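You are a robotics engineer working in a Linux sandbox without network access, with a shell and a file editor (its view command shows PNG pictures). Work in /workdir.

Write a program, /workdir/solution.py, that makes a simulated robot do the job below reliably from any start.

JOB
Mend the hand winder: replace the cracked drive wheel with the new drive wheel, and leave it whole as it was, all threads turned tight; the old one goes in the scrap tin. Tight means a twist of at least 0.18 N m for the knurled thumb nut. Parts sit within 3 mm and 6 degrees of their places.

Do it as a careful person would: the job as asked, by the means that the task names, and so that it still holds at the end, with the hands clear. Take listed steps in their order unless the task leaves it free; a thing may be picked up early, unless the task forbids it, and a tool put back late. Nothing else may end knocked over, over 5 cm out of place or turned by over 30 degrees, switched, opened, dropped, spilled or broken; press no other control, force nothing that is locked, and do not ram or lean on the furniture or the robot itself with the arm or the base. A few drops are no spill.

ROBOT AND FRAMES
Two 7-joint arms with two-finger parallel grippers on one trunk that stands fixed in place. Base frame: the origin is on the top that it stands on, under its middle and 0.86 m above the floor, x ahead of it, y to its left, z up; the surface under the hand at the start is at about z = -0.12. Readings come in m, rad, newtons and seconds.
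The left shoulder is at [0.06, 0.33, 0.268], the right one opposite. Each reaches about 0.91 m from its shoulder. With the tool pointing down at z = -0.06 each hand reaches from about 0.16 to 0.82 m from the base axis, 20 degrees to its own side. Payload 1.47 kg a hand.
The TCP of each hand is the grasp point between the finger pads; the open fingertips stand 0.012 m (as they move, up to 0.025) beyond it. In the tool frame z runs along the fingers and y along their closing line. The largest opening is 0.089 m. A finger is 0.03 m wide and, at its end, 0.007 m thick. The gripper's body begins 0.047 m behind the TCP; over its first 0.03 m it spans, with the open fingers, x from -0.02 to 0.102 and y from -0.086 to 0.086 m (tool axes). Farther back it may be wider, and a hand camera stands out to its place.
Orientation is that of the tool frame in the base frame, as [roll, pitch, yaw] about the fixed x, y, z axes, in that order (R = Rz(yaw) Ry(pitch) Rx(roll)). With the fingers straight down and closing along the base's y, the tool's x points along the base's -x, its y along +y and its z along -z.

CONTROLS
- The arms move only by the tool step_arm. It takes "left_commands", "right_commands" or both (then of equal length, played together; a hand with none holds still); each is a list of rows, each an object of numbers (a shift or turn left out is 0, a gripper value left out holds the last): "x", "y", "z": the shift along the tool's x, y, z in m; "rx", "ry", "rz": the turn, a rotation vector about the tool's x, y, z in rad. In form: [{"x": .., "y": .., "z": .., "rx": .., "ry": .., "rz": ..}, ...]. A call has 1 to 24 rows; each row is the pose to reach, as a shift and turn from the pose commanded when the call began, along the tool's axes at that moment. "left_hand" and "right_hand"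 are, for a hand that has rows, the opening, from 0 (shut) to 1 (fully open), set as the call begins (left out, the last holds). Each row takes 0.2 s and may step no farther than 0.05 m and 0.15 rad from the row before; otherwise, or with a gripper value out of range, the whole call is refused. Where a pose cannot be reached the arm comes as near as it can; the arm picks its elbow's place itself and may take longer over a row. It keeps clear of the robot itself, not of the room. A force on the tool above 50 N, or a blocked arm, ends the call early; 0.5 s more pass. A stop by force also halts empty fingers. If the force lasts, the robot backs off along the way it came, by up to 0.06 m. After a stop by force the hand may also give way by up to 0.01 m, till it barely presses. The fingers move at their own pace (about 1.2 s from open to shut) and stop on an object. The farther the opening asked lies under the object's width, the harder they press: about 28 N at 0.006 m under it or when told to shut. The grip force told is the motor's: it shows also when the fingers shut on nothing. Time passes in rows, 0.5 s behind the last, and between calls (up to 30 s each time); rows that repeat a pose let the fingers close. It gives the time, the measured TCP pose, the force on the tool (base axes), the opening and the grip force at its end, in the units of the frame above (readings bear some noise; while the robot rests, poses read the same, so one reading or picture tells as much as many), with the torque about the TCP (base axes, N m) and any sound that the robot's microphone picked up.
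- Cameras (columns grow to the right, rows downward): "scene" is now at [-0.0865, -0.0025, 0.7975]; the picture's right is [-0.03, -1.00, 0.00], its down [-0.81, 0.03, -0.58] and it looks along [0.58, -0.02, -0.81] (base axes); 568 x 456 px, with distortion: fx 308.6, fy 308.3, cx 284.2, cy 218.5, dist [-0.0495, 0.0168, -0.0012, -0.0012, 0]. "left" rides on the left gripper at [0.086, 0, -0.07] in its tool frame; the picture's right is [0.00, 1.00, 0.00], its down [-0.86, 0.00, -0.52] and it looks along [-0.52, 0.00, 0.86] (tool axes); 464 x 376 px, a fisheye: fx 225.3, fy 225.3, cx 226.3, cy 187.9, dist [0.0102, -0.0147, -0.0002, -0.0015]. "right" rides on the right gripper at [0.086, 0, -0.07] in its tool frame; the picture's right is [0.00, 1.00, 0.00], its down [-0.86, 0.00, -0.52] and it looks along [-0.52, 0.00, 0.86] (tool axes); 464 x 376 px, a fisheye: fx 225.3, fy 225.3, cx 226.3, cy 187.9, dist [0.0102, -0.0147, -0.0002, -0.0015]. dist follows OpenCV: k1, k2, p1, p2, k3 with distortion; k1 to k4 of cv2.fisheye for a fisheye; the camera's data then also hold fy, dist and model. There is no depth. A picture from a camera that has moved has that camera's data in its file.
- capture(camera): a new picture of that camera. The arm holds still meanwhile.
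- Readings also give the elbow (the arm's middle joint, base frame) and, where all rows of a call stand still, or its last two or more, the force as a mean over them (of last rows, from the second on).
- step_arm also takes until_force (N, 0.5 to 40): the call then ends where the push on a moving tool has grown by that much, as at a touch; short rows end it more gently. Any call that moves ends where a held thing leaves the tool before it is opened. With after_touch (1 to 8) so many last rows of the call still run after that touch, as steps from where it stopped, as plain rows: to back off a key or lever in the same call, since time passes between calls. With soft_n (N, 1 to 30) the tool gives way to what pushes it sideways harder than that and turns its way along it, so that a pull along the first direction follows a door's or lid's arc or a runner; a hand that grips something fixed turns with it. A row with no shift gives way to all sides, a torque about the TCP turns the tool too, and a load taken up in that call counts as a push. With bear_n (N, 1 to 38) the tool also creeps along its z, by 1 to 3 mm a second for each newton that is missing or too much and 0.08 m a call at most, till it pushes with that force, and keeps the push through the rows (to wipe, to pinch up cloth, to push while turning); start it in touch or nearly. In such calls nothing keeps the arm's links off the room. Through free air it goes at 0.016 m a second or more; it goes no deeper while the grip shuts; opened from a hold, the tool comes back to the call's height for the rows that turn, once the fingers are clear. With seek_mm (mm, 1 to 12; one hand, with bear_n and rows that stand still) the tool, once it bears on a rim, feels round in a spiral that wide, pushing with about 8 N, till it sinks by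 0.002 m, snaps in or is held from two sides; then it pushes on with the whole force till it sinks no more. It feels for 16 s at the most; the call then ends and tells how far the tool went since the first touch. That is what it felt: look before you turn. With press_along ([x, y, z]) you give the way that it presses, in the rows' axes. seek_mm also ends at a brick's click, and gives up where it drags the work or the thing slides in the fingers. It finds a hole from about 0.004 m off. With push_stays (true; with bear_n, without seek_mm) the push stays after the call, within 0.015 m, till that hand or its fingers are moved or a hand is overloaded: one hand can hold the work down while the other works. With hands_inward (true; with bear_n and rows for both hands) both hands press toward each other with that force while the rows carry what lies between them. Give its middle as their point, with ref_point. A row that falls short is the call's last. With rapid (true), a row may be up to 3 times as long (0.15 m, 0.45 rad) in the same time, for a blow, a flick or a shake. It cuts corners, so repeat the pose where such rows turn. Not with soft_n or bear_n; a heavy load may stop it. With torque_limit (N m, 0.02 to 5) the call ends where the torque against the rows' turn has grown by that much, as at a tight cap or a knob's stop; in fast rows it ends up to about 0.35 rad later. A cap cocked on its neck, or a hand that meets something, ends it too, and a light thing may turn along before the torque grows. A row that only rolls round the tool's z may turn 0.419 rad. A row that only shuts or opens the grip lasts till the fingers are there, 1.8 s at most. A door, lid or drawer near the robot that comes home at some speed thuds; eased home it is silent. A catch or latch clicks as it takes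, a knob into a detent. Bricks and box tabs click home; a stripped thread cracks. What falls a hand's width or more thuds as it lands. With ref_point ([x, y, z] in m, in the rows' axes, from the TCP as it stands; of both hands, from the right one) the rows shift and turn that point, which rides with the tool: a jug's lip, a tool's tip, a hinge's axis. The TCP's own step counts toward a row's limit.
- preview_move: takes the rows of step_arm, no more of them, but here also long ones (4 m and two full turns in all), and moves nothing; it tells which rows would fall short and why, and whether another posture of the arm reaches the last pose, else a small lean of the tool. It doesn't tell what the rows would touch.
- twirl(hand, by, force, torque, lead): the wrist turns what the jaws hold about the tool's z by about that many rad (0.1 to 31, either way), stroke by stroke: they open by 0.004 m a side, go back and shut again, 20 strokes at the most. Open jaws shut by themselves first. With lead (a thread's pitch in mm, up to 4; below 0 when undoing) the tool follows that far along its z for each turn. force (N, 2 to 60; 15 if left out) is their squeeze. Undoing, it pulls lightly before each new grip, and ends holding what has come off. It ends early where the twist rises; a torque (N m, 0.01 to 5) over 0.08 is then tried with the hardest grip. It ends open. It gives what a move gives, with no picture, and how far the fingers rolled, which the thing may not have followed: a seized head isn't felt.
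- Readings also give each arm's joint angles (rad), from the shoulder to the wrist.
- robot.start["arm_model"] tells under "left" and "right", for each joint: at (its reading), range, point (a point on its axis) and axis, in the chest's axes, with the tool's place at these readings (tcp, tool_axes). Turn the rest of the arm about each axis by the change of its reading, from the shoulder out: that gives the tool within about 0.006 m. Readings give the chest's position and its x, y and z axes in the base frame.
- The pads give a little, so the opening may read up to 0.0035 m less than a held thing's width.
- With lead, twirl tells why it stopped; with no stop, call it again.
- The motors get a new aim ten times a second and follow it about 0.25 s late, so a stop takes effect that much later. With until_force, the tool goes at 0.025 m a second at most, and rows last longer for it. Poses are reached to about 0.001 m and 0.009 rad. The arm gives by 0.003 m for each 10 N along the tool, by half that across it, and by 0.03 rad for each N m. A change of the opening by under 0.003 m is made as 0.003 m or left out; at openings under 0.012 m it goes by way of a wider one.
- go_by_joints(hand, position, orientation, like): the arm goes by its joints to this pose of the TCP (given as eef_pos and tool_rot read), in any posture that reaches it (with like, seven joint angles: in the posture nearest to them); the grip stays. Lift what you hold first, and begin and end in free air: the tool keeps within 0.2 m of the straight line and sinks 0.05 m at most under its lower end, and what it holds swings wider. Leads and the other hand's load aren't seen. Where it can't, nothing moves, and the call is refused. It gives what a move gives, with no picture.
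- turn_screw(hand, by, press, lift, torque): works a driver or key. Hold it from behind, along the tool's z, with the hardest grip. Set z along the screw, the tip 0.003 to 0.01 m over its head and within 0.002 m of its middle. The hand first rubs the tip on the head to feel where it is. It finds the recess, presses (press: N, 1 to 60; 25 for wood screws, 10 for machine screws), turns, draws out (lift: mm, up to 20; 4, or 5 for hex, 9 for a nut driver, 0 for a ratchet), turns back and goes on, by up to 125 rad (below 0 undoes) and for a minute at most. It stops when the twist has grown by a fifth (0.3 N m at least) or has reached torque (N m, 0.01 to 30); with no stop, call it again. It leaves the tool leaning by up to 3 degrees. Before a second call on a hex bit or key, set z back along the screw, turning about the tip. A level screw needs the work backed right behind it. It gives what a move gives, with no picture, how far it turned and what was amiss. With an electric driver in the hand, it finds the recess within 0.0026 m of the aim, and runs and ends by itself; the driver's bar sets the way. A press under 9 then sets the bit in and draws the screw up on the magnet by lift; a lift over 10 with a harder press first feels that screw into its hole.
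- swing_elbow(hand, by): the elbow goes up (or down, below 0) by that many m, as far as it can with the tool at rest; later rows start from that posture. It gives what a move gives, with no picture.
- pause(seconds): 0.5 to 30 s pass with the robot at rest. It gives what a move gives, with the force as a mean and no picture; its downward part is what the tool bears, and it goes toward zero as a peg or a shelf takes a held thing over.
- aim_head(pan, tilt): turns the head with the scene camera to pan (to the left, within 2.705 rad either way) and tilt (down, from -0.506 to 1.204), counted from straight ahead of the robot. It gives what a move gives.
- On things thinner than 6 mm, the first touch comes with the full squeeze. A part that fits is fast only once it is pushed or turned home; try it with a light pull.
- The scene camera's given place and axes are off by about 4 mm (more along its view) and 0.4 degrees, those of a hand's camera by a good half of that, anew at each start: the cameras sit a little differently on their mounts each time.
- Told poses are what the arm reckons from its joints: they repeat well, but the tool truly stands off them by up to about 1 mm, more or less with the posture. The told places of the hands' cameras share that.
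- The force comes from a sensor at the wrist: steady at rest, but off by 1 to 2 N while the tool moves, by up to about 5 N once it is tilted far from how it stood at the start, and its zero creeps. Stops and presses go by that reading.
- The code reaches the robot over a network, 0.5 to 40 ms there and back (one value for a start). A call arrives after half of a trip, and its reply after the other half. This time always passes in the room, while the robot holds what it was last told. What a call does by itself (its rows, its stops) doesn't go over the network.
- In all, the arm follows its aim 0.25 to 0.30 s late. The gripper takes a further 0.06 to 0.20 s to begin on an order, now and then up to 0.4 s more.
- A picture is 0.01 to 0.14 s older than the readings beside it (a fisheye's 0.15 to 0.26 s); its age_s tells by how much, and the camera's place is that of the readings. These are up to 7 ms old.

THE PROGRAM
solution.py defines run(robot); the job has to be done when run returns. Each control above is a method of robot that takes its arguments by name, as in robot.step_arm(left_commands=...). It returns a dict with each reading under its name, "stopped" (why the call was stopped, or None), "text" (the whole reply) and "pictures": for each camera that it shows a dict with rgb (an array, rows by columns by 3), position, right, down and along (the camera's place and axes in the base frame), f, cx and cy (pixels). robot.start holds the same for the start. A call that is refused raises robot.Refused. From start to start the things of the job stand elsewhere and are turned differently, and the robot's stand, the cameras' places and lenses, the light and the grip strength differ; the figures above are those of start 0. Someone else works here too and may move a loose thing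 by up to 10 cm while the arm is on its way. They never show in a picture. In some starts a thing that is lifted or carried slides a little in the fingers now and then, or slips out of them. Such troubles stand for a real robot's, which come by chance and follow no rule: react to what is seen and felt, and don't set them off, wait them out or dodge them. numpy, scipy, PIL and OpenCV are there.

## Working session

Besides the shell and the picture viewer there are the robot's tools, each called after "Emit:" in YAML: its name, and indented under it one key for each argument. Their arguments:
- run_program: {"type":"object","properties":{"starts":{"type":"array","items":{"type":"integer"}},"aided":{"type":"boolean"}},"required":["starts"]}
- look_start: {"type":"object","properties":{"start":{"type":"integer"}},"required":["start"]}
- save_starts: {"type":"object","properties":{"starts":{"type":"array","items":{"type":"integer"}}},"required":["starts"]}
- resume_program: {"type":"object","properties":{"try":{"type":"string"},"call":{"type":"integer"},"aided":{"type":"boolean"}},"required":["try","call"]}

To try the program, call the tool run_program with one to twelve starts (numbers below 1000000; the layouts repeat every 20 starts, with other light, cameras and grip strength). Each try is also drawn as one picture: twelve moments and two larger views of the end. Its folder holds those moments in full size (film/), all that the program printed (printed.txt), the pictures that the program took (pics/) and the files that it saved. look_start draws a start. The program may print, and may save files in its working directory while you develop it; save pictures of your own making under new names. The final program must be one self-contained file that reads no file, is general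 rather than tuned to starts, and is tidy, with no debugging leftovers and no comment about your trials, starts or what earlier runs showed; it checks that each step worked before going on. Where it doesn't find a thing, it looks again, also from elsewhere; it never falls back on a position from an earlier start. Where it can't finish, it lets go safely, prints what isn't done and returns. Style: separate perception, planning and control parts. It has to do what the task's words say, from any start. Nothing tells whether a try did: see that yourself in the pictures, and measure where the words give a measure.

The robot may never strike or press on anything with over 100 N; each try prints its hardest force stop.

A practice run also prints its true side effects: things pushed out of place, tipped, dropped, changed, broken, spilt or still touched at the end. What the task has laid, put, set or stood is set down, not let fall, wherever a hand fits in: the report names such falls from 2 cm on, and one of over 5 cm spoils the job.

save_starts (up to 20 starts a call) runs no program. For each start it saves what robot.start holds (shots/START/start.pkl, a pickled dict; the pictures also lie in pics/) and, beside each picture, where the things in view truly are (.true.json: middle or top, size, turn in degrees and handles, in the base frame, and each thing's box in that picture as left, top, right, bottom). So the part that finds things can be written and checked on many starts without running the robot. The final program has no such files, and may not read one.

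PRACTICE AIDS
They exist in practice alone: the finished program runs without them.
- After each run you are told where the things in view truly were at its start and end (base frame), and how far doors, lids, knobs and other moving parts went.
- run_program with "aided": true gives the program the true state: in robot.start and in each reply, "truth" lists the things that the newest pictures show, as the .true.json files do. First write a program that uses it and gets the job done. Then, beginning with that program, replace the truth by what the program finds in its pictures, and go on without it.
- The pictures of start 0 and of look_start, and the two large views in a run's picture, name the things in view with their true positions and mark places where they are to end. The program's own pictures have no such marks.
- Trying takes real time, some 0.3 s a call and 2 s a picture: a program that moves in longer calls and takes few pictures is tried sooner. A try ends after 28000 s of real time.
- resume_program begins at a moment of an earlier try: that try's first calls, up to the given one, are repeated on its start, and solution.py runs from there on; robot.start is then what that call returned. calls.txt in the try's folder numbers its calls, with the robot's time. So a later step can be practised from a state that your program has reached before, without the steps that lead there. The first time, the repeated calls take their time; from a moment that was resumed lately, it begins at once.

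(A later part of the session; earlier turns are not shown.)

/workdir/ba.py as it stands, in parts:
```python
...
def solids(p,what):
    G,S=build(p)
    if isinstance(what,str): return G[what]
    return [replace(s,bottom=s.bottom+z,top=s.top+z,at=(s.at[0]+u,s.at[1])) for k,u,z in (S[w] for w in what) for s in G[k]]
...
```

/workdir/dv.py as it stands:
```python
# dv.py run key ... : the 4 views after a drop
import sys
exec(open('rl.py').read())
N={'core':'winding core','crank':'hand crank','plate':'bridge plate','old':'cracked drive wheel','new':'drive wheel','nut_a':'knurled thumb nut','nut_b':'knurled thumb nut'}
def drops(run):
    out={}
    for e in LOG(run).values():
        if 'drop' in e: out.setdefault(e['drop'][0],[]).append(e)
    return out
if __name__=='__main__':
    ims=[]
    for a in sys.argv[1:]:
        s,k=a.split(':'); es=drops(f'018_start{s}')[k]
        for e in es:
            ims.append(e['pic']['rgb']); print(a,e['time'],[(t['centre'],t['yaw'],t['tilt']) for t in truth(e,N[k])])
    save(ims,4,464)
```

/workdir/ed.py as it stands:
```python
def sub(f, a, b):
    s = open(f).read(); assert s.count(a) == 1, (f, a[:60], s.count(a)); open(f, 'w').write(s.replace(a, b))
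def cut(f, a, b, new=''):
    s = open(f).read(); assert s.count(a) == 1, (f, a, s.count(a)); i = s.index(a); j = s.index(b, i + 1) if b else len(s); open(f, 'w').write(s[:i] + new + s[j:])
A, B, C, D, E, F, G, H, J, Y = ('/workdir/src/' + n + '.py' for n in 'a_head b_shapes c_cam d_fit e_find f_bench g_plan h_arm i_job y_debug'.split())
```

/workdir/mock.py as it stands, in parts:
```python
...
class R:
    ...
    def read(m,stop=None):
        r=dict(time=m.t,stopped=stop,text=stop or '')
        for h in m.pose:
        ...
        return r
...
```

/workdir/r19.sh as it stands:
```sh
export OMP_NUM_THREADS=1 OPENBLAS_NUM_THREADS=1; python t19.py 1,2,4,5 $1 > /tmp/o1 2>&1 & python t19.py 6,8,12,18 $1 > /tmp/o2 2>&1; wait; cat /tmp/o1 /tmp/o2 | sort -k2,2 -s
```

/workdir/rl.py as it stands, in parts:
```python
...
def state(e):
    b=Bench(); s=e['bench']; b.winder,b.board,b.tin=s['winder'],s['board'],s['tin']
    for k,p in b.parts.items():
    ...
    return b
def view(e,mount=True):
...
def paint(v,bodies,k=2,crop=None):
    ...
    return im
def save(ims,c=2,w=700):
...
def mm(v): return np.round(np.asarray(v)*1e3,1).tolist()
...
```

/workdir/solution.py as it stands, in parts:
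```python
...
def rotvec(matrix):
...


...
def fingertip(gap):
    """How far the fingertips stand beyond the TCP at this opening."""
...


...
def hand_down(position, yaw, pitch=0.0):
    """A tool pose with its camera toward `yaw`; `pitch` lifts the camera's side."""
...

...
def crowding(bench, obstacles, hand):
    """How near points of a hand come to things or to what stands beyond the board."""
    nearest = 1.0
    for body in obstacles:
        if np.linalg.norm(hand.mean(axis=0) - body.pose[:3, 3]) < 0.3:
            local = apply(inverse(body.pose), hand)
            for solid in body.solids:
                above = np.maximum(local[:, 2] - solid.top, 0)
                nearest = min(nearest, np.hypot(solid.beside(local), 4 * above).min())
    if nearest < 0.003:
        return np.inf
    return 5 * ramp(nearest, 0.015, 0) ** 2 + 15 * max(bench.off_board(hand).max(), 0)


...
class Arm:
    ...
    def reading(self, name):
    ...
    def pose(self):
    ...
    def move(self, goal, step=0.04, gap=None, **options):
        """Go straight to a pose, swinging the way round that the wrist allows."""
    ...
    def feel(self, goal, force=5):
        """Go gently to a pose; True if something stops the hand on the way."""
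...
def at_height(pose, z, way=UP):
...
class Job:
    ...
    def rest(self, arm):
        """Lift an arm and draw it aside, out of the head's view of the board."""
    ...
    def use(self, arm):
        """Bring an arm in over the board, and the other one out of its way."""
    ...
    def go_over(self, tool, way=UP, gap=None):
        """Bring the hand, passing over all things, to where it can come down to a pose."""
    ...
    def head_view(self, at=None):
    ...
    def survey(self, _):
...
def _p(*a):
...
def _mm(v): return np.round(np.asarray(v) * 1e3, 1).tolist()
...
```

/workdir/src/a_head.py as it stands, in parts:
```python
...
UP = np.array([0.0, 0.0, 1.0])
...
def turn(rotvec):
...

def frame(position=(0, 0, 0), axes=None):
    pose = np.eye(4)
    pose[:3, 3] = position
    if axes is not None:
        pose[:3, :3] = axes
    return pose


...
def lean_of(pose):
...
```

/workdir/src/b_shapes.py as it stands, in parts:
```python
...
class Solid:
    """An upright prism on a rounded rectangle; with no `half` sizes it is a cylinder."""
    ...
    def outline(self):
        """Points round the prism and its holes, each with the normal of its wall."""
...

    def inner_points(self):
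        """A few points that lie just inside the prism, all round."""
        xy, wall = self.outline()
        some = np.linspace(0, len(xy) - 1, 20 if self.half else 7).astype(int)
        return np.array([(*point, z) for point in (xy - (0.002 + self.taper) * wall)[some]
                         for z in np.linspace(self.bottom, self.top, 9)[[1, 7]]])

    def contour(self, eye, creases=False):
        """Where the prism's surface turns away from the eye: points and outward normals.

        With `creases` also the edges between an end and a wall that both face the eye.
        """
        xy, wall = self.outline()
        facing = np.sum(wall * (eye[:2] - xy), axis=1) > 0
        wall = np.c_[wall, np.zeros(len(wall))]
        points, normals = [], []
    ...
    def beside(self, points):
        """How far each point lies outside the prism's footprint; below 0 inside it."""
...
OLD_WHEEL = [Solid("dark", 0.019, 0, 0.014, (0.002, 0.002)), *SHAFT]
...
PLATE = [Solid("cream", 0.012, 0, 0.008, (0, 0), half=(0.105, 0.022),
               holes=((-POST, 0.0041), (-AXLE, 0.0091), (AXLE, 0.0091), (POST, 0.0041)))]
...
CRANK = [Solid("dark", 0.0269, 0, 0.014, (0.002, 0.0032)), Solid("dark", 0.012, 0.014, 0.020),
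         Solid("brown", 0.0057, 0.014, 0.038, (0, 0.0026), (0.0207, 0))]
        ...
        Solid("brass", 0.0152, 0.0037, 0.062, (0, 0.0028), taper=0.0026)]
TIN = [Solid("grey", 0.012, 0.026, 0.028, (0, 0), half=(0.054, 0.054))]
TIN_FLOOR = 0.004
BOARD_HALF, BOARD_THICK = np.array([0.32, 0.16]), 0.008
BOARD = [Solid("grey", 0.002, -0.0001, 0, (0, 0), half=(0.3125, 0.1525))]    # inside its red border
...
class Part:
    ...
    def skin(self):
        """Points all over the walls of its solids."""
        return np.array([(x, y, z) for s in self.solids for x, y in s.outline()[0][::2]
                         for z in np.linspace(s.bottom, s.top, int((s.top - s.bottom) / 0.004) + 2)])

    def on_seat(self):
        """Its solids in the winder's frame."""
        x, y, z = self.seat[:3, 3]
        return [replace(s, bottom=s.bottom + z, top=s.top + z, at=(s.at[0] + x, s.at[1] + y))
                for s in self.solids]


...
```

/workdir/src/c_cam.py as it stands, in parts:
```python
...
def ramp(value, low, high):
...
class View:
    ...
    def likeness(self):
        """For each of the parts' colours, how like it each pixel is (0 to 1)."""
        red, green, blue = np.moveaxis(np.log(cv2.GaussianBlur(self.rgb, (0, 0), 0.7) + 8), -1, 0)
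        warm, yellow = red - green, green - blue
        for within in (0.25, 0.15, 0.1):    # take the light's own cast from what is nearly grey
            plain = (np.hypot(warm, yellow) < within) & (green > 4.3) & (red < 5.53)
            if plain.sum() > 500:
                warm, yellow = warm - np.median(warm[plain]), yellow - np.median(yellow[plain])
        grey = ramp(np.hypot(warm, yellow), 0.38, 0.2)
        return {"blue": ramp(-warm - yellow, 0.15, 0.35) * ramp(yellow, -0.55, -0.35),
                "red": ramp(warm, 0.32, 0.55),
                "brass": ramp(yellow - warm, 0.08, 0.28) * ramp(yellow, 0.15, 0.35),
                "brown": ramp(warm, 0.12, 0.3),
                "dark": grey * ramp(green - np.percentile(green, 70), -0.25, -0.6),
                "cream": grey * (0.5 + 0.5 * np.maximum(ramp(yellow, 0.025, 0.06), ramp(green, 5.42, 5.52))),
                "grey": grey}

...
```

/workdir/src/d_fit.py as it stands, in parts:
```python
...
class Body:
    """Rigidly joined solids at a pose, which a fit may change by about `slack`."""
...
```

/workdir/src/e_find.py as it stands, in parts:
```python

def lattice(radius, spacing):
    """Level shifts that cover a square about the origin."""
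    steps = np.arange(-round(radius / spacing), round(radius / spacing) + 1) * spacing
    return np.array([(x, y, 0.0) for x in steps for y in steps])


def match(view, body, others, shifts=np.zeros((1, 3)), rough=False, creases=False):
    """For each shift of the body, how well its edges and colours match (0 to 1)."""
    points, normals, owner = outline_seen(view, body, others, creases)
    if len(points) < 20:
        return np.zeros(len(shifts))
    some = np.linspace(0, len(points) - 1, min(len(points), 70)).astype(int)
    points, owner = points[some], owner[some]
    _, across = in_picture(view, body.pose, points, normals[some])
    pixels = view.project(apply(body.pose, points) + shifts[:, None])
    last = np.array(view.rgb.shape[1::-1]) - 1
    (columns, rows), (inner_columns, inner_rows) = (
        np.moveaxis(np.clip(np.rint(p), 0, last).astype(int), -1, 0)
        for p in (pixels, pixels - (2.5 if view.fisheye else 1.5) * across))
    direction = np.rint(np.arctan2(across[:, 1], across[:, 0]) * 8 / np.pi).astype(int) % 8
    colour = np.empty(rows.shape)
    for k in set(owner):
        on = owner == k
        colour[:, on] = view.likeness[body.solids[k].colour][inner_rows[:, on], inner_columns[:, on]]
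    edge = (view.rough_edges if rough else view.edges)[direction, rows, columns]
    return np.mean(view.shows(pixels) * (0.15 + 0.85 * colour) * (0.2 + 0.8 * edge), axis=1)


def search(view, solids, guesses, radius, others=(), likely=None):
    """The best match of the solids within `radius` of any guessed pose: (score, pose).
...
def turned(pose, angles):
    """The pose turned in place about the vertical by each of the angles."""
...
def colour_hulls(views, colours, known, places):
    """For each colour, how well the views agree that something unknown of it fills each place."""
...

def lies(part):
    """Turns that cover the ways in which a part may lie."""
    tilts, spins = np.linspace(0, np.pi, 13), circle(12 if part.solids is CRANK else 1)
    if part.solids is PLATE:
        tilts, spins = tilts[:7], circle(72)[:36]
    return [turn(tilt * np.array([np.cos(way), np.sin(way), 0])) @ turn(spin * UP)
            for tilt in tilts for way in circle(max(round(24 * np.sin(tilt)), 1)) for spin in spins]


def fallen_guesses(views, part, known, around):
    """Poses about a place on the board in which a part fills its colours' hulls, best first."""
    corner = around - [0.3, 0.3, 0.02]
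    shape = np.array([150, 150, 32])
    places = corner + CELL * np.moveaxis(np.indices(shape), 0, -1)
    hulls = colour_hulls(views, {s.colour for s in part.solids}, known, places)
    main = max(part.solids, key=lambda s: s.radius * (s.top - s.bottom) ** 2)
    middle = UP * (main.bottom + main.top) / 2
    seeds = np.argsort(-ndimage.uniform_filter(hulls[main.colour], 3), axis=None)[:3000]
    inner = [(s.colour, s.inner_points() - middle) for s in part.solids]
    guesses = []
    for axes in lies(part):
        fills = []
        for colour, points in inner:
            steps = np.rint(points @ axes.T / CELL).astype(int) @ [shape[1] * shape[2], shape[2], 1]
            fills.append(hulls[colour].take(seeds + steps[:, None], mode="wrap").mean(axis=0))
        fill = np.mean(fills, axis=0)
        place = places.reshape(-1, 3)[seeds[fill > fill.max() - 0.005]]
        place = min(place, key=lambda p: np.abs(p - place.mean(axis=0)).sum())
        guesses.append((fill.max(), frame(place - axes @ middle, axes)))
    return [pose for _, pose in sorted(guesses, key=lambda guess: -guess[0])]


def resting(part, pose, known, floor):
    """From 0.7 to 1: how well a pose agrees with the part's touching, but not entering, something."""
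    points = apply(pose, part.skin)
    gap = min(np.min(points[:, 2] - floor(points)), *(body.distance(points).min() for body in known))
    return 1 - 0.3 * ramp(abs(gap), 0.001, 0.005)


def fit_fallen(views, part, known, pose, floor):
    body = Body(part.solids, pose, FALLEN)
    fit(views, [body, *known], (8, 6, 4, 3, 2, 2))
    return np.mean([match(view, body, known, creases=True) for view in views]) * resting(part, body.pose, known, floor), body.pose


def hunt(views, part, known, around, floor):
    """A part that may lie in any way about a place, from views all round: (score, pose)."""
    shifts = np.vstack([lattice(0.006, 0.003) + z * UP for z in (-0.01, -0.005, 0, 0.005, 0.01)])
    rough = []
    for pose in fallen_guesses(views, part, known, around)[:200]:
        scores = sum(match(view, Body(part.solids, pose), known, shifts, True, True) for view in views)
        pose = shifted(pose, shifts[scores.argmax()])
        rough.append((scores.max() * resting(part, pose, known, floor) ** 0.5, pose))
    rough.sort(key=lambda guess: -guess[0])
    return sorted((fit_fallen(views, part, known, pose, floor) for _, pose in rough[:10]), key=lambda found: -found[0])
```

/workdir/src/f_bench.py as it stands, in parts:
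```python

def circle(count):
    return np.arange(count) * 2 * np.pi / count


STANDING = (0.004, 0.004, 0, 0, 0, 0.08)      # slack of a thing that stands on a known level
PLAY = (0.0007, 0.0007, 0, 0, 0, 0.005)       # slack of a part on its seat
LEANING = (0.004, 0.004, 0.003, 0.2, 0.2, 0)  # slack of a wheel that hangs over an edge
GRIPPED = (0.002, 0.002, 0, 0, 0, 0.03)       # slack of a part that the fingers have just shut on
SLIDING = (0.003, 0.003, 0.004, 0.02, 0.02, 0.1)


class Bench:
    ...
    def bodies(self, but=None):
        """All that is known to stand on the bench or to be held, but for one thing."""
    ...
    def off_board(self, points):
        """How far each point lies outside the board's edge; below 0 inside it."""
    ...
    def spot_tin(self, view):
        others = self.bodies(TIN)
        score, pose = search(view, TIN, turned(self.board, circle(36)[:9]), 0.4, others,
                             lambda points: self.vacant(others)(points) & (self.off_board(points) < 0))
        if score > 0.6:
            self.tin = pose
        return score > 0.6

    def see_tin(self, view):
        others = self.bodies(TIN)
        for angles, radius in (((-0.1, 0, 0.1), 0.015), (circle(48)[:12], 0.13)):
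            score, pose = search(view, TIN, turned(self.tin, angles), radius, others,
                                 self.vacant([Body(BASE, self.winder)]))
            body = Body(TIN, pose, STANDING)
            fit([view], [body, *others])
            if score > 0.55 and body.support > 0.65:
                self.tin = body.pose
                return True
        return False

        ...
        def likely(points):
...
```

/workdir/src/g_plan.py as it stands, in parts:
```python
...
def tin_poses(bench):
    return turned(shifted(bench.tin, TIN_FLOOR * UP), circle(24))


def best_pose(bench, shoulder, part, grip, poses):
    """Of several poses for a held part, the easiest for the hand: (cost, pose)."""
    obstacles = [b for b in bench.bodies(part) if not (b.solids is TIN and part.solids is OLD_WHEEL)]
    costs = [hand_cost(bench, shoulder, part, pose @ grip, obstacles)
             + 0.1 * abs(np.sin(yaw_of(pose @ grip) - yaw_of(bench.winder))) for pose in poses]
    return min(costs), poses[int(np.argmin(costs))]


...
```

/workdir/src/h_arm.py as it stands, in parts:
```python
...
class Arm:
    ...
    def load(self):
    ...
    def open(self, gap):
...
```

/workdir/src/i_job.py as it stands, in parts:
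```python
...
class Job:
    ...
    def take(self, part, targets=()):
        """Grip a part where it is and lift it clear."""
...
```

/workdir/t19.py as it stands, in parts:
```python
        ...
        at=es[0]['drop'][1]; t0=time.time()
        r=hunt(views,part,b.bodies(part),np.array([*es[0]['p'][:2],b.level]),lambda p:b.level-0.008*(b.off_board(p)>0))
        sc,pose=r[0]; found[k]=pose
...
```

View /workdir/v/a.png

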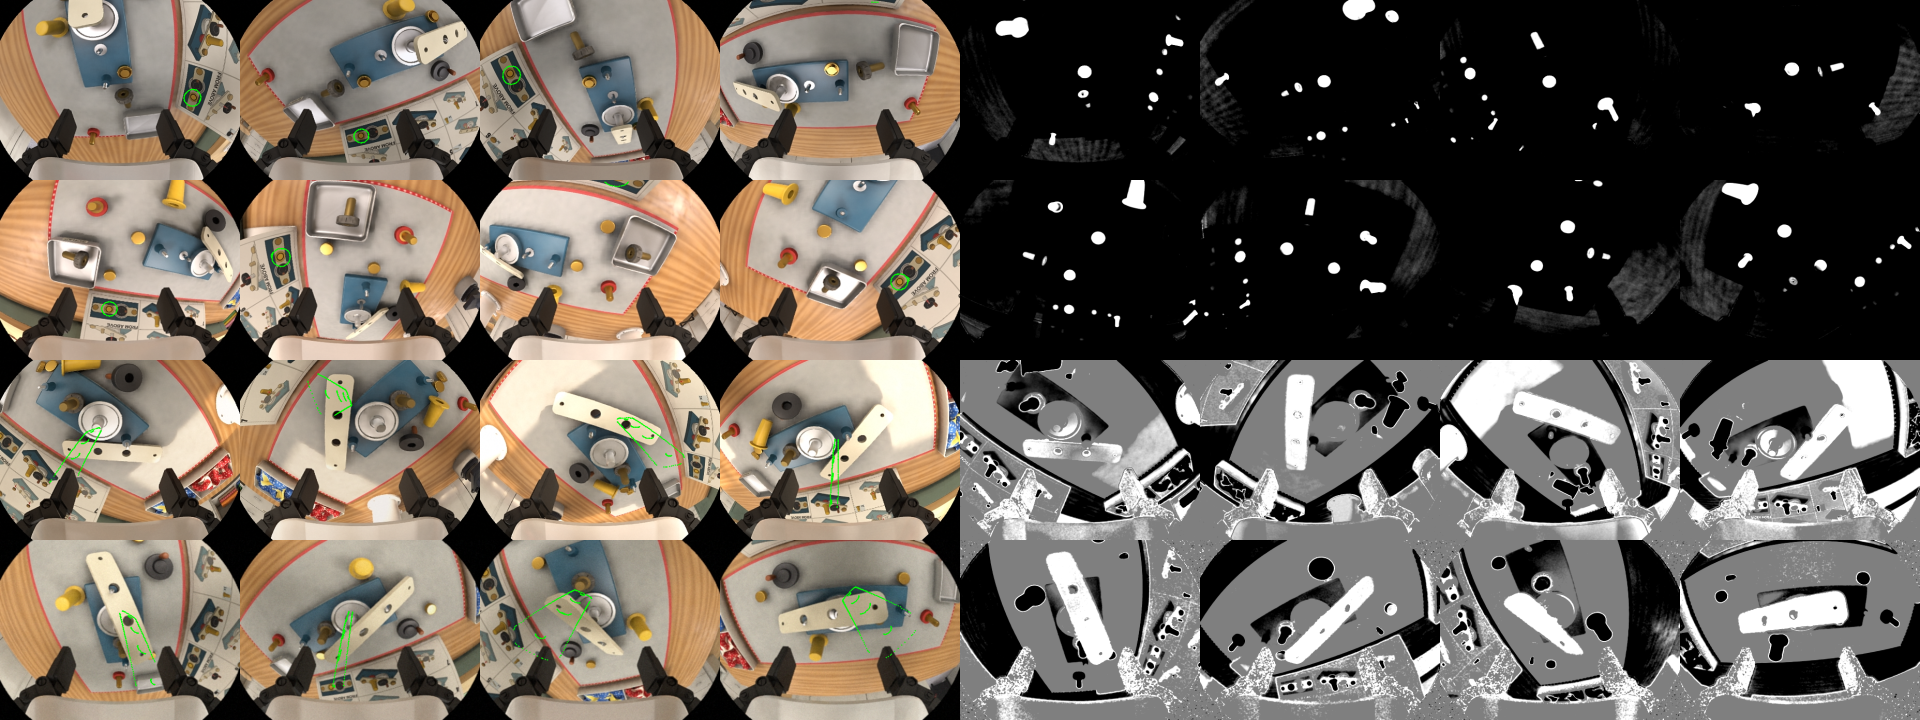

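```bash
cd /workdir; python - <<'EOF'
from ed import *
sub(C,'np.maximum(ramp(yellow, 0.025, 0.06), ramp(green, 5.42, 5.52))','ramp(yellow, 0.02, 0.055)')
cut(B,'    def inner_points','    def contour','''    def probes(self):
        """A few points just inside the prism, and a few a little outside it."""
        xy, wall = self.outline()
        some = np.linspace(0, len(xy) - 1, 20 if self.half else 7).astype(int)
        low, middle, high = np.linspace(self.bottom, self.top, 9)[[1, 4, 7]]
        return [np.array([(*point, z) for point in (xy + out * wall)[some] for z in levels])
                for out, levels in ((-0.002 - self.taper, (low, high)), (0.008, (middle,)))]

''')
cut(E,'def lies(part)','def resting','''def lies(part):
    """Turns that cover the ways in which a part may lie."""
    if part.solids is PLATE:
        return [turn(yaw * UP) @ turn([0, pitch, 0]) @ turn([roll, 0, 0]) for yaw in circle(72)[:36]
                for pitch in np.linspace(-0.6, 0.6, 7) for roll in circle(16)[:8] - np.pi / 2]
    return [turn(tilt * np.array([np.cos(way), np.sin(way), 0])) @ turn(spin * UP)
            for tilt in np.linspace(0, np.pi, 13) for way in circle(max(round(24 * np.sin(tilt)), 1))
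            for spin in circle(12 if part.solids is CRANK else 1)]


def fallen_guesses(views, part, known, around, likely):
    """Poses about a place on the board in which a part fills its colours' hulls, best first."""
    shape = np.array([150, 150, 32])
    places = around - [0.3, 0.3, 0.02] + CELL * np.moveaxis(np.indices(shape), 0, -1)
    hulls = colour_hulls(views, {s.colour for s in part.solids}, known, places)
    hulls = {colour: hull * likely(places) for colour, hull in hulls.items()}
    main = max(part.solids, key=lambda s: s.radius * (s.top - s.bottom) ** 2)
    middle = UP * (main.bottom + main.top) / 2
    seeds = np.argsort(-ndimage.uniform_filter(hulls[main.colour], 3), axis=None)[:3000]
    probes = [(hulls[s.colour], points - middle, weight)
              for s in part.solids for points, weight in zip(s.probes(), (1, -0.3))]
    guesses = []
    for axes in lies(part):
        fill = 0
        for hull, points, weight in probes:
            steps = np.rint(points @ axes.T / CELL).astype(int) @ [shape[1] * shape[2], shape[2], 1]
            fill += weight * hull.take(seeds + steps[:, None], mode="clip").mean(axis=0)
        guesses.append((fill.max(), frame(places.reshape(-1, 3)[seeds[fill.argmax()]] - axes @ middle, axes)))
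    return [pose for _, pose in sorted(guesses, key=lambda guess: -guess[0])]


''')
sub(E,'def hunt(views, part, known, around, floor):','def hunt(views, part, known, around, floor, likely):')
sub(E,'known, around)[:200]','known, around, likely)[:200]')
sub('t19.py',"(b.off_board(p)>0))","(b.off_board(p)>0),lambda p:1-0.4*ramp(b.off_board(p),0.015,0.04))")
EOF
bash r19.sh
```

```text
1 core 0.90 alt 0.51 err [0.9, 0.6, -0.1] tilt 0/0 cpu 10
2 core 0.78 alt 0.43 err [-0.7, 0.4, -0.1] tilt 97/98 cpu 9
4 core 0.73 alt 0.48 err [-1.2, -0.2, 0.3] tilt 97/98 cpu 10
5 core 0.68 alt 0.42 err [0.2, 0.2, -1.2] tilt 93/93 cpu 8
6 core 0.77 alt 0.44 err [-0.2, 0.1, -0.3] tilt 113/114 cpu 9
8 core 0.84 alt 0.50 err [-1.0, 0.0, -0.3] tilt 0/0 cpu 10
12 core 0.83 alt 0.52 err [0.2, 1.2, -0.0] tilt 43/43 cpu 10
18 core 0.79 alt 0.44 err [0.4, 0.1, -0.8] tilt 98/98 cpu 10
1 crank 0.78 alt 0.00 err [0.6, 0.5, 0.5] tilt 2/0 cpu 12
2 crank 0.85 alt 0.00 err [-1.3, 0.1, 0.5] tilt 150/149 cpu 12
4 crank 0.80 alt 0.59 err [-0.7, -0.8, -0.2] tilt 0/0 cpu 11
5 crank 0.83 alt 0.00 err [0.3, -0.2, 0.1] tilt 149/149 cpu 12
6 crank 0.86 alt 0.00 err [-0.2, 0.7, 0.5] tilt 150/149 cpu 12
8 crank 0.73 alt 0.57 err [-0.9, 0.4, -0.4] tilt 21/21 cpu 13
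12 crank 0.73 alt 0.48 err [0.4, 0.7, -0.1] tilt 27/27 cpu 11
18 crank 0.79 alt 0.54 err [0.9, 0.1, -0.3] tilt 1/0 cpu 12
1 new 0.86 alt 0.59 err [0.3, -0.2, -0.5] tilt 0/0 cpu 11
2 new 0.84 alt 0.44 err [-1.2, 0.7, 0.2] tilt 106/107 cpu 10
4 new 0.87 alt 0.60 err [0.2, -0.0, -0.3] tilt 0/0 cpu 11
5 new 0.84 alt 0.59 err [0.2, -0.8, -0.6] tilt 0/0 cpu 11
6 new 0.89 alt 0.62 err [-1.0, 0.6, 0.0] tilt 0/0 cpu 9
8 new 0.88 alt 0.61 err [0.0, 0.5, -0.7] tilt 0/0 cpu 11
12 new 0.87 alt 0.61 err [0.4, -0.4, 0.1] tilt 0/0 cpu 10
18 new 0.87 alt 0.60 err [1.0, -0.2, -0.9] tilt 0/0 cpu 10
1 nut_a 0.88 alt 0.84 err [0.7, 0.9, -0.4] tilt 177/180 cpu 9
2 nut_a 0.95 alt 0.81 err [-0.9, -0.3, 0.3] tilt 2/0 cpu 9
4 nut_a 0.90 alt 0.65 err [-0.6, -0.5, -0.8] tilt 179/180 cpu 8
5 nut_a 0.91 alt 0.78 err [-0.2, -1.3, -0.1] tilt 1/0 cpu 9
6 nut_a 0.95 alt 0.90 err [0.2, 0.5, 0.5] tilt 1/0 cpu 9
8 nut_a 0.79 alt 0.69 err [-1.1, 0.8, -1.0] tilt 1/0 cpu 9
12 nut_a 0.89 alt 0.88 err [0.1, 1.3, 0.9] tilt 8/0 cpu 9
18 nut_a 0.79 alt 0.68 err [1.6, -0.3, -1.2] tilt 3/0 cpu 9
1 nut_b 0.80 alt 0.76 err [1.7, 1.1, -0.4] tilt 175/180 cpu 9
2 nut_b 0.79 alt 0.67 err [-0.9, -0.0, -0.5] tilt 1/0 cpu 8
4 nut_b 0.95 alt 0.84 err [-1.0, -0.4, -0.8] tilt 2/0 cpu 9
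5 nut_b 0.74 alt 0.66 err [-0.1, 0.0, -0.6] tilt 174/180 cpu 8
6 nut_b 0.85 alt 0.77 err [-1.2, -0.0, 0.2] tilt 41/41 cpu 9
8 nut_b 0.88 alt 0.74 err [-1.5, 0.3, -0.1] tilt 9/0 cpu 10
12 nut_b 0.93 alt 0.80 err [-0.2, 1.0, 0.0] tilt 2/0 cpu 8
18 nut_b 0.88 alt 0.69 err [-0.0, 0.2, 0.0] tilt 174/180 cpu 8
1 old 0.75 alt 0.43 err [0.8, 0.3, 0.1] tilt 106/107 cpu 9
2 old 0.35 alt 0.33 err [-175.3, 263.0, -8.0] tilt 116/107 cpu 9
4 old 0.67 alt 0.33 err [-1.5, -0.8, -0.1] tilt 80/80 cpu 9
6 old 0.72 alt 0.29 err [-0.1, 0.3, 1.0] tilt 106/107 cpu 10
8 old 0.72 alt 0.54 err [-1.3, 0.3, -0.5] tilt 0/0 cpu 10
18 old 0.71 alt 0.36 err [0.8, 0.4, -0.9] tilt 0/0 cpu 10
1 plate 0.90 alt 0.42 err [1.4, 0.3, -0.1] tilt 20/20 cpu 13
2 plate 0.85 alt 0.57 err [-1.0, 0.2, -0.1] tilt 33/32 cpu 11
4 plate 0.75 alt 0.49 err [-1.1, -0.6, 0.2] tilt 0/0 cpu 12
5 plate 0.83 alt 0.00 err [0.7, -0.5, -0.2] tilt 5/5 cpu 12
6 plate 0.82 alt 0.42 err [-1.2, -0.4, -0.3] tilt 1/0 cpu 13
8 plate 0.72 alt 0.00 err [-0.4, -0.1, 1.7] tilt 10/15 cpu 13
12 plate 0.36 alt 0.34 err [13.2, -50.9, -20.3] tilt 36/35 cpu 12
18 plate 0.89 alt 0.55 err [0.5, -0.1, -0.3] tilt 0/0 cpu 10
```

```bash
cd /workdir; python - <<'EOF'
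from ed import *
sub(B,'''TIN = [Solid("grey", 0.012, 0.026, 0.028, (0, 0), half=(0.054, 0.054))]
TIN_FLOOR = 0.004
''','''TIN_RIM = [Solid("grey", 0.012, 0.026, 0.028, (0, 0), half=(0.054, 0.054))]    # by which it is known
TIN = [Solid("grey", 0.012, 0, 0.004, half=(0.054, 0.054)),
       *[Solid("grey", 0.001, 0, 0.028, at=(x, 0), half=(0.001, 0.05)) for x in (-0.053, 0.053)],
       *[Solid("grey", 0.001, 0, 0.028, at=(0, y), half=(0.05, 0.001)) for y in (-0.053, 0.053)]]
''')
sub(F,'search(view, TIN, turned(self.board','search(view, TIN_RIM, turned(self.board')
sub(F,'search(view, TIN, turned(self.tin','search(view, TIN_RIM, turned(self.tin')
sub(F,'Body(TIN, pose, STANDING)','Body(TIN_RIM, pose, STANDING)')
sub(G,'TIN_FLOOR * UP','TIN[0].top * UP')
sub(G,'[b for b in bench.bodies(part) if not (b.solids is TIN and part.solids is OLD_WHEEL)]','bench.bodies(part)')
sub(E,'[150, 150, 32]','[150, 150, 40]')
sub(E,'(8, 6, 4, 3, 2, 2))','(8, 8, 6, 4, 4, 3, 2, 2))')
EOF
bash r19.sh plate,old
```

```text
1 old 0.75 alt 0.43 err [0.8, 0.3, 0.1] tilt 106/107 cpu 9
2 old 0.71 alt 0.46 err [-1.3, 0.2, 0.1] tilt 106/107 cpu 11
4 old 0.67 alt 0.32 err [-1.6, -0.8, -0.1] tilt 80/80 cpu 11
6 old 0.72 alt 0.28 err [-0.1, 0.3, 1.0] tilt 106/107 cpu 10
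8 old 0.72 alt 0.54 err [-1.3, 0.3, -0.5] tilt 0/0 cpu 11
18 old 0.71 alt 0.34 err [0.8, 0.4, -0.9] tilt 0/0 cpu 10
1 plate 0.90 alt 0.43 err [1.4, 0.3, -0.1] tilt 20/20 cpu 14
2 plate 0.85 alt 0.62 err [-1.0, 0.2, -0.1] tilt 33/32 cpu 13
4 plate 0.75 alt 0.50 err [-1.1, -0.6, 0.2] tilt 1/0 cpu 13
5 plate 0.83 alt 0.00 err [0.7, -0.5, -0.2] tilt 5/5 cpu 12
6 plate 0.82 alt 0.42 err [-1.2, -0.4, -0.2] tilt 1/0 cpu 13
8 plate 0.65 alt 0.00 err [-0.8, 0.2, -0.4] tilt 16/15 cpu 13
12 plate 0.38 alt 0.38 err [-0.7, -1.0, 6.2] tilt 33/35 cpu 14
18 plate 0.89 alt 0.00 err [0.5, -0.1, -0.3] tilt 0/0 cpu 14
```

```bash
cd /workdir; python - <<'EOF'
from ed import *
cut(B,'''        """Points all over the walls of its solids."""''','    def on_seat','''        """Points all over its solids."""
        points = []
        for s in self.solids:
            levels = np.linspace(s.bottom, s.top, int((s.top - s.bottom) / 0.004) + 2)
            points += [(x, y, z) for x, y in s.outline()[0][::2] for z in levels]
            grid = lattice(max(s.half or [s.radius]), 0.005) + [*s.at, 0]
            points += [(x, y, z) for x, y, _ in grid[s.beside(grid) < 0] for z in (s.bottom, s.top)]
        return np.array(points)

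''')
cut(E,'def lattice','def match')
sub(A,'def frame(','''def circle(count):
    return np.arange(count) * 2 * np.pi / count


def lattice(radius, spacing):
    """Level shifts that cover a square about the origin."""
    steps = np.arange(-round(radius / spacing), round(radius / spacing) + 1) * spacing
    return np.array([(x, y, 0.0) for x in steps for y in steps])


def frame(''')
cut(F,'def circle','STANDING =')
EOF
cat > t20.py <<'EOF'
import sys
__name__='x'
exec(open('dv.py').read())
ims=[]
for a in sys.argv[1:]:
    s,k=a.split(':'); es=drops(f'018_start{s}')[k]; b=state(es[0]); part=b.parts[k]; views=[view(e) for e in es]
    found=pickle.load(open(f'/tmp/found{s}.pkl','rb'))
    for q in drops(f'018_start{s}'):
        if q==k: break
        b.parts[q].pose=found[q]
    known=b.bodies(part); floor=lambda p:b.level-0.008*(b.off_board(p)>0)
    print([match(v,Body(part.solids,found[k]),known,creases=True) for v in views],resting(part,found[k],known,floor))
    for v in views: ims.append(paint(v,[Body(part.solids,found[k])]+known,2))
    p=found[k]
    for i in range(3): sc,p=fit_fallen(views,part,known,p,floor); print(sc,mm(p[:3,3]),np.degrees(lean_of(p)))
save(ims,4,464)
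EOF
python t20.py 12:plate 8:plate
```

```text
[array([0.50755799]), array([0.31595636]), array([0.25964239]), array([0.4490706])] 0.7
0.5879282147578403 [560.8, -163.4, -64.2] 36.2038057307447
0.5880075913295331 [560.8, -163.4, -64.2] 36.19666996280657
0.5880075913295331 [560.8, -163.4, -64.2] 36.19664567406069
[array([0.92375866]), array([0.91757997]), array([0.92645171]), array([0.93007152])] 0.7
0.6463128848896803 [596.5, -190.9, -89.2] 16.2965915873831
0.6463128848896803 [596.5, -190.9, -89.2] 16.297378051438415
0.6463128848896803 [596.5, -190.9, -89.2] 16.297382457734994
```

View /workdir/v/a.png

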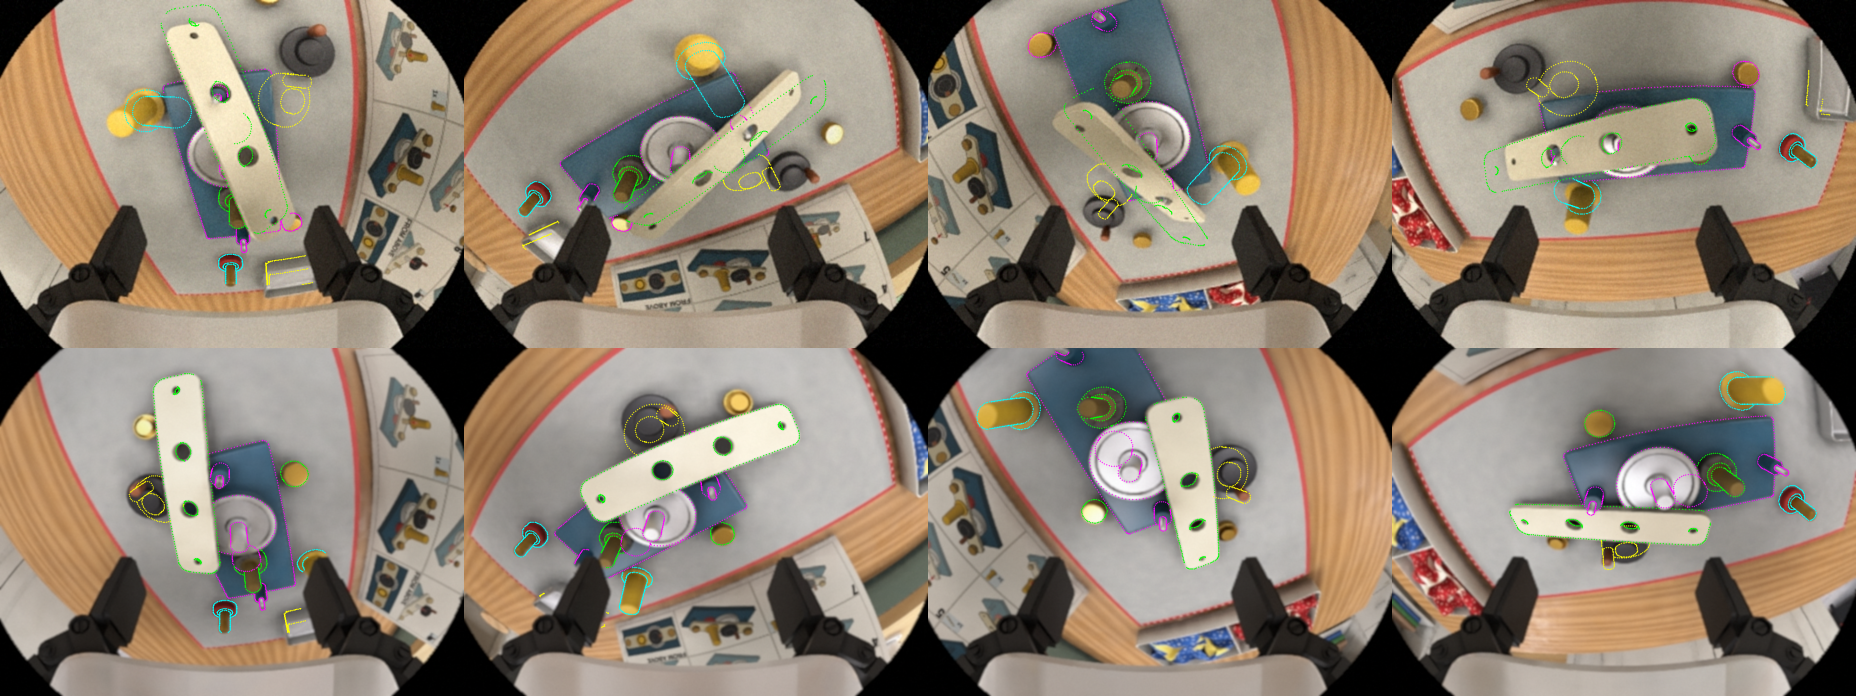

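```bash
cd /workdir; python - <<'EOF'
from ed import *
sub(G,'np.hypot(solid.beside(local), 4 * above)','np.hypot(np.maximum(solid.beside(local), 0), 4 * above)')
EOF
cat > exp12.py <<'EOF'

def _run(robot):
    job = Job(robot); b = job.bench
    job.survey(None)
    for arm in (job.arm, [a for a in job.arms if a is not job.arm][0]):
        arm.mount = np.zeros(6); job.use(arm)
        side = np.sign(arm.shoulder[1]); xs = b.winder[0, 3]
        tin_side = np.sign(b.tin[1, 3] - b.winder[1, 3]) == side
        x = xs + (np.sign(xs - b.tin[0, 3]) * 0.05 if tin_side else 0)
        y = b.winder[1, 3] + side * (0.27 if tin_side else 0.16)
        yaw = -side * np.pi / 2
        job.go_over(hand_down((x, y, 0), yaw), gap=0.026)
        for p in (1.0, 1.2, 1.35, -0.42, -0.55):
            tool = hand_down((x, y, b.level + 0.10), yaw, p)
            arm.move(tool)
            err = np.degrees(np.linalg.norm(rotvec(arm.pose[:3, :3].T @ tool[:3, :3])))
            arm.feel(at_height(tool, b.level + 0.06), 3)
            t = arm.feel(at_height(tool, b.level + 0.005), 3)
            tip = arm.pose[2, 3] - b.level - fingertip(0.026) * np.cos(p) - 0.015 * abs(np.sin(p))
            _p(arm.side, np.round([x, y], 2), 'p', p, f'err {err:.1f} touch', t, 'tcp', _mm(arm.pose[2, 3] - b.level), 'tip', _mm(tip), 'q', arm.reading('joint angles').round(2).tolist(), 'el', arm.reading('elbow').round(2).tolist(), 'F', arm.reading('contact_force').tolist(), 'T', arm.reading('wrist_torque').tolist())
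            if p == 1.2: job.head_view()
            arm.move(at_height(arm.pose, b.level + 0.10))
        arm.move(hand_down((x, y, b.level + 0.15), yaw))
    job.rest(job.arm)
EOF
cat src/[a-y]_*.py exp12.py > solution.py
```

```text
(no output)
```

Emit:
run_program:
  starts: [4,5]
  aided: true

```text
start 4: the program ran to its end; ended at 206 s after 98 calls; force stops 0; side effects: none; picture: runs/019_start4/film.png
truly, at the start (base frame, m): large flywheel middle [0.568, -0.129, -0.07], turned 90.0 degrees; drive wheel middle [0.609, 0.101, -0.086], turned -12.0 degrees; bridge plate middle [0.568, -0.1, -0.068], turned 90.0 degrees; winding core middle [0.568, -0.072, -0.031], turned 90.0 degrees; knurled thumb nut middle [0.568, -0.19, -0.056], turned 90.0 degrees; knurled thumb nut middle [0.568, -0.01, -0.056], turned 90.0 degrees; hand crank middle [0.568, -0.129, -0.043], turned 90.0 degrees; cracked drive wheel middle [0.568, -0.072, -0.068], turned 90.0 degrees; scrap tin top [0.493, 0.15, -0.108], turned 90.0 degrees; hand winder leaflet middle [0.308, -0.1, 0.013], turned 90.0 degrees; scrap tin middle [0.493, 0.15, -0.098], turned 90.0 degrees; winder base middle [0.568, -0.1, -0.083], turned 90.0 degrees; mending board middle [0.578, -0.1, -0.116], turned 90.0 degrees; blue napkin middle [0.486, -0.525, -0.1], its own corners [[0.562, -0.591, -0.116], [0.571, -0.444, -0.114], [0.407, -0.441, -0.116], [0.404, -0.609, -0.098]], 41% lying open
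truly, at the end (base frame, m): large flywheel middle [0.568, -0.129, -0.07], turned 90.0 degrees; drive wheel middle [0.609, 0.101, -0.086], turned -12.0 degrees; bridge plate middle [0.568, -0.1, -0.068], turned 90.0 degrees; winding core middle [0.568, -0.072, -0.031], turned 90.0 degrees; knurled thumb nut middle [0.568, -0.19, -0.056], turned 90.0 degrees; knurled thumb nut middle [0.568, -0.01, -0.056], turned 90.0 degrees; hand crank middle [0.568, -0.129, -0.043], turned 90.0 degrees; scrap tin top [0.493, 0.15, -0.108], turned 90.0 degrees; blue napkin middle [0.486, -0.525, -0.1], its own corners [[0.562, -0.591, -0.116], [0.571, -0.444, -0.114], [0.407, -0.441, -0.116], [0.404, -0.609, -0.098]], 41% lying open; napkin tray middle [0.573, -0.525, -0.1], turned 90.0 degrees
[41 83s] right [ 0.57 -0.26] p 1.0 err 0.2 touch True tcp 26.1 tip 0.1 q [-0.44, 1.01, 0.27, 1.76, 0.93, 0.98, -2.6] el [0.31, -0.44, 0.38] F [0.8, -0.4, 2.6] T [-0.21, 0.13, 0.17]
[45 93s] right [ 0.57 -0.26] p 1.2 err 0.2 touch True tcp 23.0 tip 0.0 q [-0.53, 1.16, 0.31, 1.63, 0.92, 1.15, -2.64] el [0.32, -0.46, 0.34] F [1.1, -0.4, 2.9] T [-0.25, 0.08, 0.23]
[50 103s] right [ 0.57 -0.26] p 1.35 err 0.3 touch True tcp 35.6 tip 15.5 q [-0.59, 1.23, 0.34, 1.56, 0.9, 1.28, -2.64] el [0.31, -0.48, 0.32] F [1.4, -0.1, 2.3] T [-0.33, 0.06, 0.21]
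[54 112s] right [ 0.57 -0.26] p -0.42 err 0.4 touch True tcp 66.3 tip 37.5 q [0.68, 0.76, -0.43, 1.94, -0.17, 0.64, -1.1] el [0.26, -0.2, 0.45] F [-0.5, -0.1, -0.1] T [0.05, -0.06, 0.03]
[58 118s] right [ 0.57 -0.26] p -0.55 err 0.2 touch True tcp 75.1 tip 46.1 q [0.75, 0.79, -0.48, 1.89, -0.26, 0.74, -1.0] el [0.25, -0.18, 0.44] F [-0.3, 0.7, -0.3] T [-0.02, -0.07, 0.0]
[74 150s] left [0.62 0.17] p 1.0 err 0.3 touch True tcp 26.0 tip -0.0 q [-0.74, 1.39, 0.87, 1.66, 0.11, 0.62, -2.0] el [0.3, 0.5, 0.29] F [-0.4, 0.5, 0.7] T [-0.05, -0.02, 0.0]
[78 160s] left [0.62 0.17] p 1.2 err 0.4 touch True tcp 22.6 tip -0.4 q [-0.8, 1.56, 0.93, 1.54, 0.14, 0.78, -2.11] el [0.3, 0.51, 0.24] F [-0.4, 0.6, 0.8] T [-0.03, -0.01, 0.03]
[83 171s] left [0.62 0.17] p 1.35 err 0.5 touch True tcp 27.1 tip 7.0 q [-0.83, 1.67, 0.97, 1.46, 0.17, 0.9, -2.17] el [0.29, 0.51, 0.21] F [-0.4, 0.2, 0.1] T [-0.01, -0.03, 0.05]
[87 184s] left [0.62 0.17] p -0.42 err 0.4 touch True tcp 29.0 tip 0.2 q [0.35, 0.99, 0.07, 1.48, -0.58, 0.93, -0.77] el [0.32, 0.23, 0.38] F [0.0, 0.0, 0.2] T [-0.03, 0.01, -0.01]
[91 194s] left [0.62 0.17] p -0.55 err 0.6 touch True tcp 28.9 tip -0.1 q [0.42, 1.05, 0.04, 1.39, -0.61, 1.06, -0.72] el [0.31, 0.21, 0.37] F [0.0, -0.1, 0.5] T [-0.01, 0.03, 0.01]
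[98 206s] end

start 5: the program ran to its end; ended at 207 s after 101 calls; force stops 0; side effects: none; picture: runs/019_start5/film.png
truly, at the start (base frame, m): large flywheel middle [0.332, 0.129, 0.05], turned -90.0 degrees; drive wheel middle [0.264, -0.049, 0.034], turned -179.0 degrees; bridge plate middle [0.332, 0.1, 0.052], turned -90.0 degrees; winding core middle [0.332, 0.072, 0.089], turned -90.0 degrees; knurled thumb nut middle [0.332, 0.19, 0.064], turned -90.0 degrees; knurled thumb nut middle [0.332, 0.01, 0.064], turned -90.0 degrees; hand crank middle [0.332, 0.129, 0.077], turned -90.0 degrees; scrap tin top [0.407, -0.15, 0.012], turned -90.0 degrees; blue napkin middle [0.414, 0.525, 0.02], its own corners [[0.337, 0.591, 0.004], [0.329, 0.444, 0.006], [0.492, 0.441, 0.004], [0.495, 0.609, 0.022]], 41% lying open; hand winder leaflet middle [0.592, 0.1, 0.133], turned -90.0 degrees; scrap tin middle [0.407, -0.15, 0.022], turned -90.0 degrees; napkin tray middle [0.327, 0.525, 0.02], turned -90.0 degrees; winder base middle [0.332, 0.1, 0.037], turned -90.0 degrees; red napkin middle [0.237, 0.522, 0.022], its own corners [[0.157, 0.609, 0.004], [0.177, 0.441, 0.021], [0.323, 0.445, 0.006], [0.317, 0.602, 0.004]], 40% lying open; mending board middle [0.322, 0.1, 0.004], turned -90.0 degrees
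truly, at the end (base frame, m): large flywheel middle [0.332, 0.129, 0.05], turned -90.0 degrees; drive wheel middle [0.264, -0.049, 0.034], turned -179.0 degrees; bridge plate middle [0.332, 0.1, 0.052], turned -90.0 degrees; winding core middle [0.332, 0.072, 0.089], turned -90.0 degrees; knurled thumb nut middle [0.332, 0.19, 0.064], turned -90.0 degrees; knurled thumb nut middle [0.332, 0.01, 0.064], turned -90.0 degrees; hand crank middle [0.332, 0.129, 0.077], turned -90.0 degrees; scrap tin top [0.407, -0.15, 0.012], turned -90.0 degrees; blue napkin middle [0.414, 0.525, 0.02], its own corners [[0.337, 0.591, 0.004], [0.329, 0.444, 0.006], [0.492, 0.441, 0.004], [0.495, 0.609, 0.022]], 41% lying open; napkin tray middle [0.327, 0.525, 0.02], turned -90.0 degrees; red napkin middle [0.237, 0.522, 0.022], its own corners [[0.157, 0.609, 0.004], [0.177, 0.441, 0.021], [0.323, 0.445, 0.006], [0.317, 0.602, 0.004]], 40% lying open
[42 87s] left [0.33 0.26] p 1.0 err 0.6 touch True tcp 26.0 tip -0.0 q [0.32, 0.28, -0.67, 2.67, 1.17, 1.26, -2.95] el [0.19, 0.32, 0.54] F [0.1, 0.2, 0.5] T [-0.04, -0.01, -0.03]
[46 97s] left [0.33 0.26] p 1.2 err 0.4 touch True tcp 23.0 tip 0.0 q [-0.02, 0.44, -0.44, 2.57, 1.16, 1.43, -3.06] el [0.23, 0.35, 0.51] F [0.6, 0.3, 0.6] T [-0.05, 0.01, -0.05]
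[51 106s] left [0.33 0.26] p 1.35 err 0.5 touch True tcp 35.2 tip 15.1 q [-0.37, 0.5, -0.15, 2.52, 1.06, 1.47, -3.06] el [0.23, 0.4, 0.5] F [0.8, -0.1, 0.3] T [0.02, 0.01, -0.11]
[55 115s] left [0.33 0.26] p -0.42 err 0.4 touch True tcp 66.1 tip 37.3 q [-0.53, -0.38, 1.07, 2.76, -0.06, 0.77, -1.05] el [0.01, 0.25, 0.55] F [0.3, -0.1, 0.0] T [0.0, 0.05, 0.01]
[59 121s] left [0.33 0.26] p -0.55 err 0.4 touch True tcp 73.2 tip 44.2 q [-0.62, -0.36, 1.22, 2.7, -0.17, 0.87, -0.92] el [0.02, 0.24, 0.55] F [0.7, -1.3, 0.6] T [-0.06, 0.07, 0.06]
[76 151s] right [ 0.28 -0.17] p 1.0 err 0.4 touch True tcp 26.0 tip -0.0 q [0.73, 0.12, -0.76, 2.89, 1.46, 1.1, -2.96] el [0.14, -0.31, 0.55] F [0.5, -0.2, 0.9] T [0.01, 0.02, 0.01]
[80 162s] right [ 0.28 -0.17] p 1.2 err 0.2 touch True tcp 22.9 tip -0.1 q [-0.93, 0.4, 0.68, 2.82, 1.24, 0.97, -3.06] el [0.18, -0.43, 0.52] F [0.6, -0.3, 1.2] T [0.0, 0.02, 0.02]
[85 172s] right [ 0.28 -0.17] p 1.35 err 0.6 touch True tcp 27.4 tip 7.3 q [-1.1, 0.59, 0.72, 2.78, 1.08, 0.96, -3.05] el [0.18, -0.49, 0.49] F [0.3, -0.4, 0.1] T [0.0, -0.01, 0.02]
[89 184s] right [ 0.28 -0.17] p -0.42 err 0.5 touch True tcp 28.9 tip 0.1 q [-0.66, -1.04, 1.64, 2.63, 0.88, 1.1, -1.43] el [-0.11, -0.13, 0.41] F [0.4, 0.4, 0.7] T [-0.02, 0.02, -0.02]
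[93 193s] right [ 0.28 -0.17] p -0.55 err 0.2 touch True tcp 43.2 tip 14.2 q [-0.69, -0.98, 1.66, 2.56, 0.67, 1.13, -1.28] el [-0.1, -0.13, 0.43] F [0.8, -0.5, 0.6] T [0.08, 0.08, -0.06]
[101 207s] end
```

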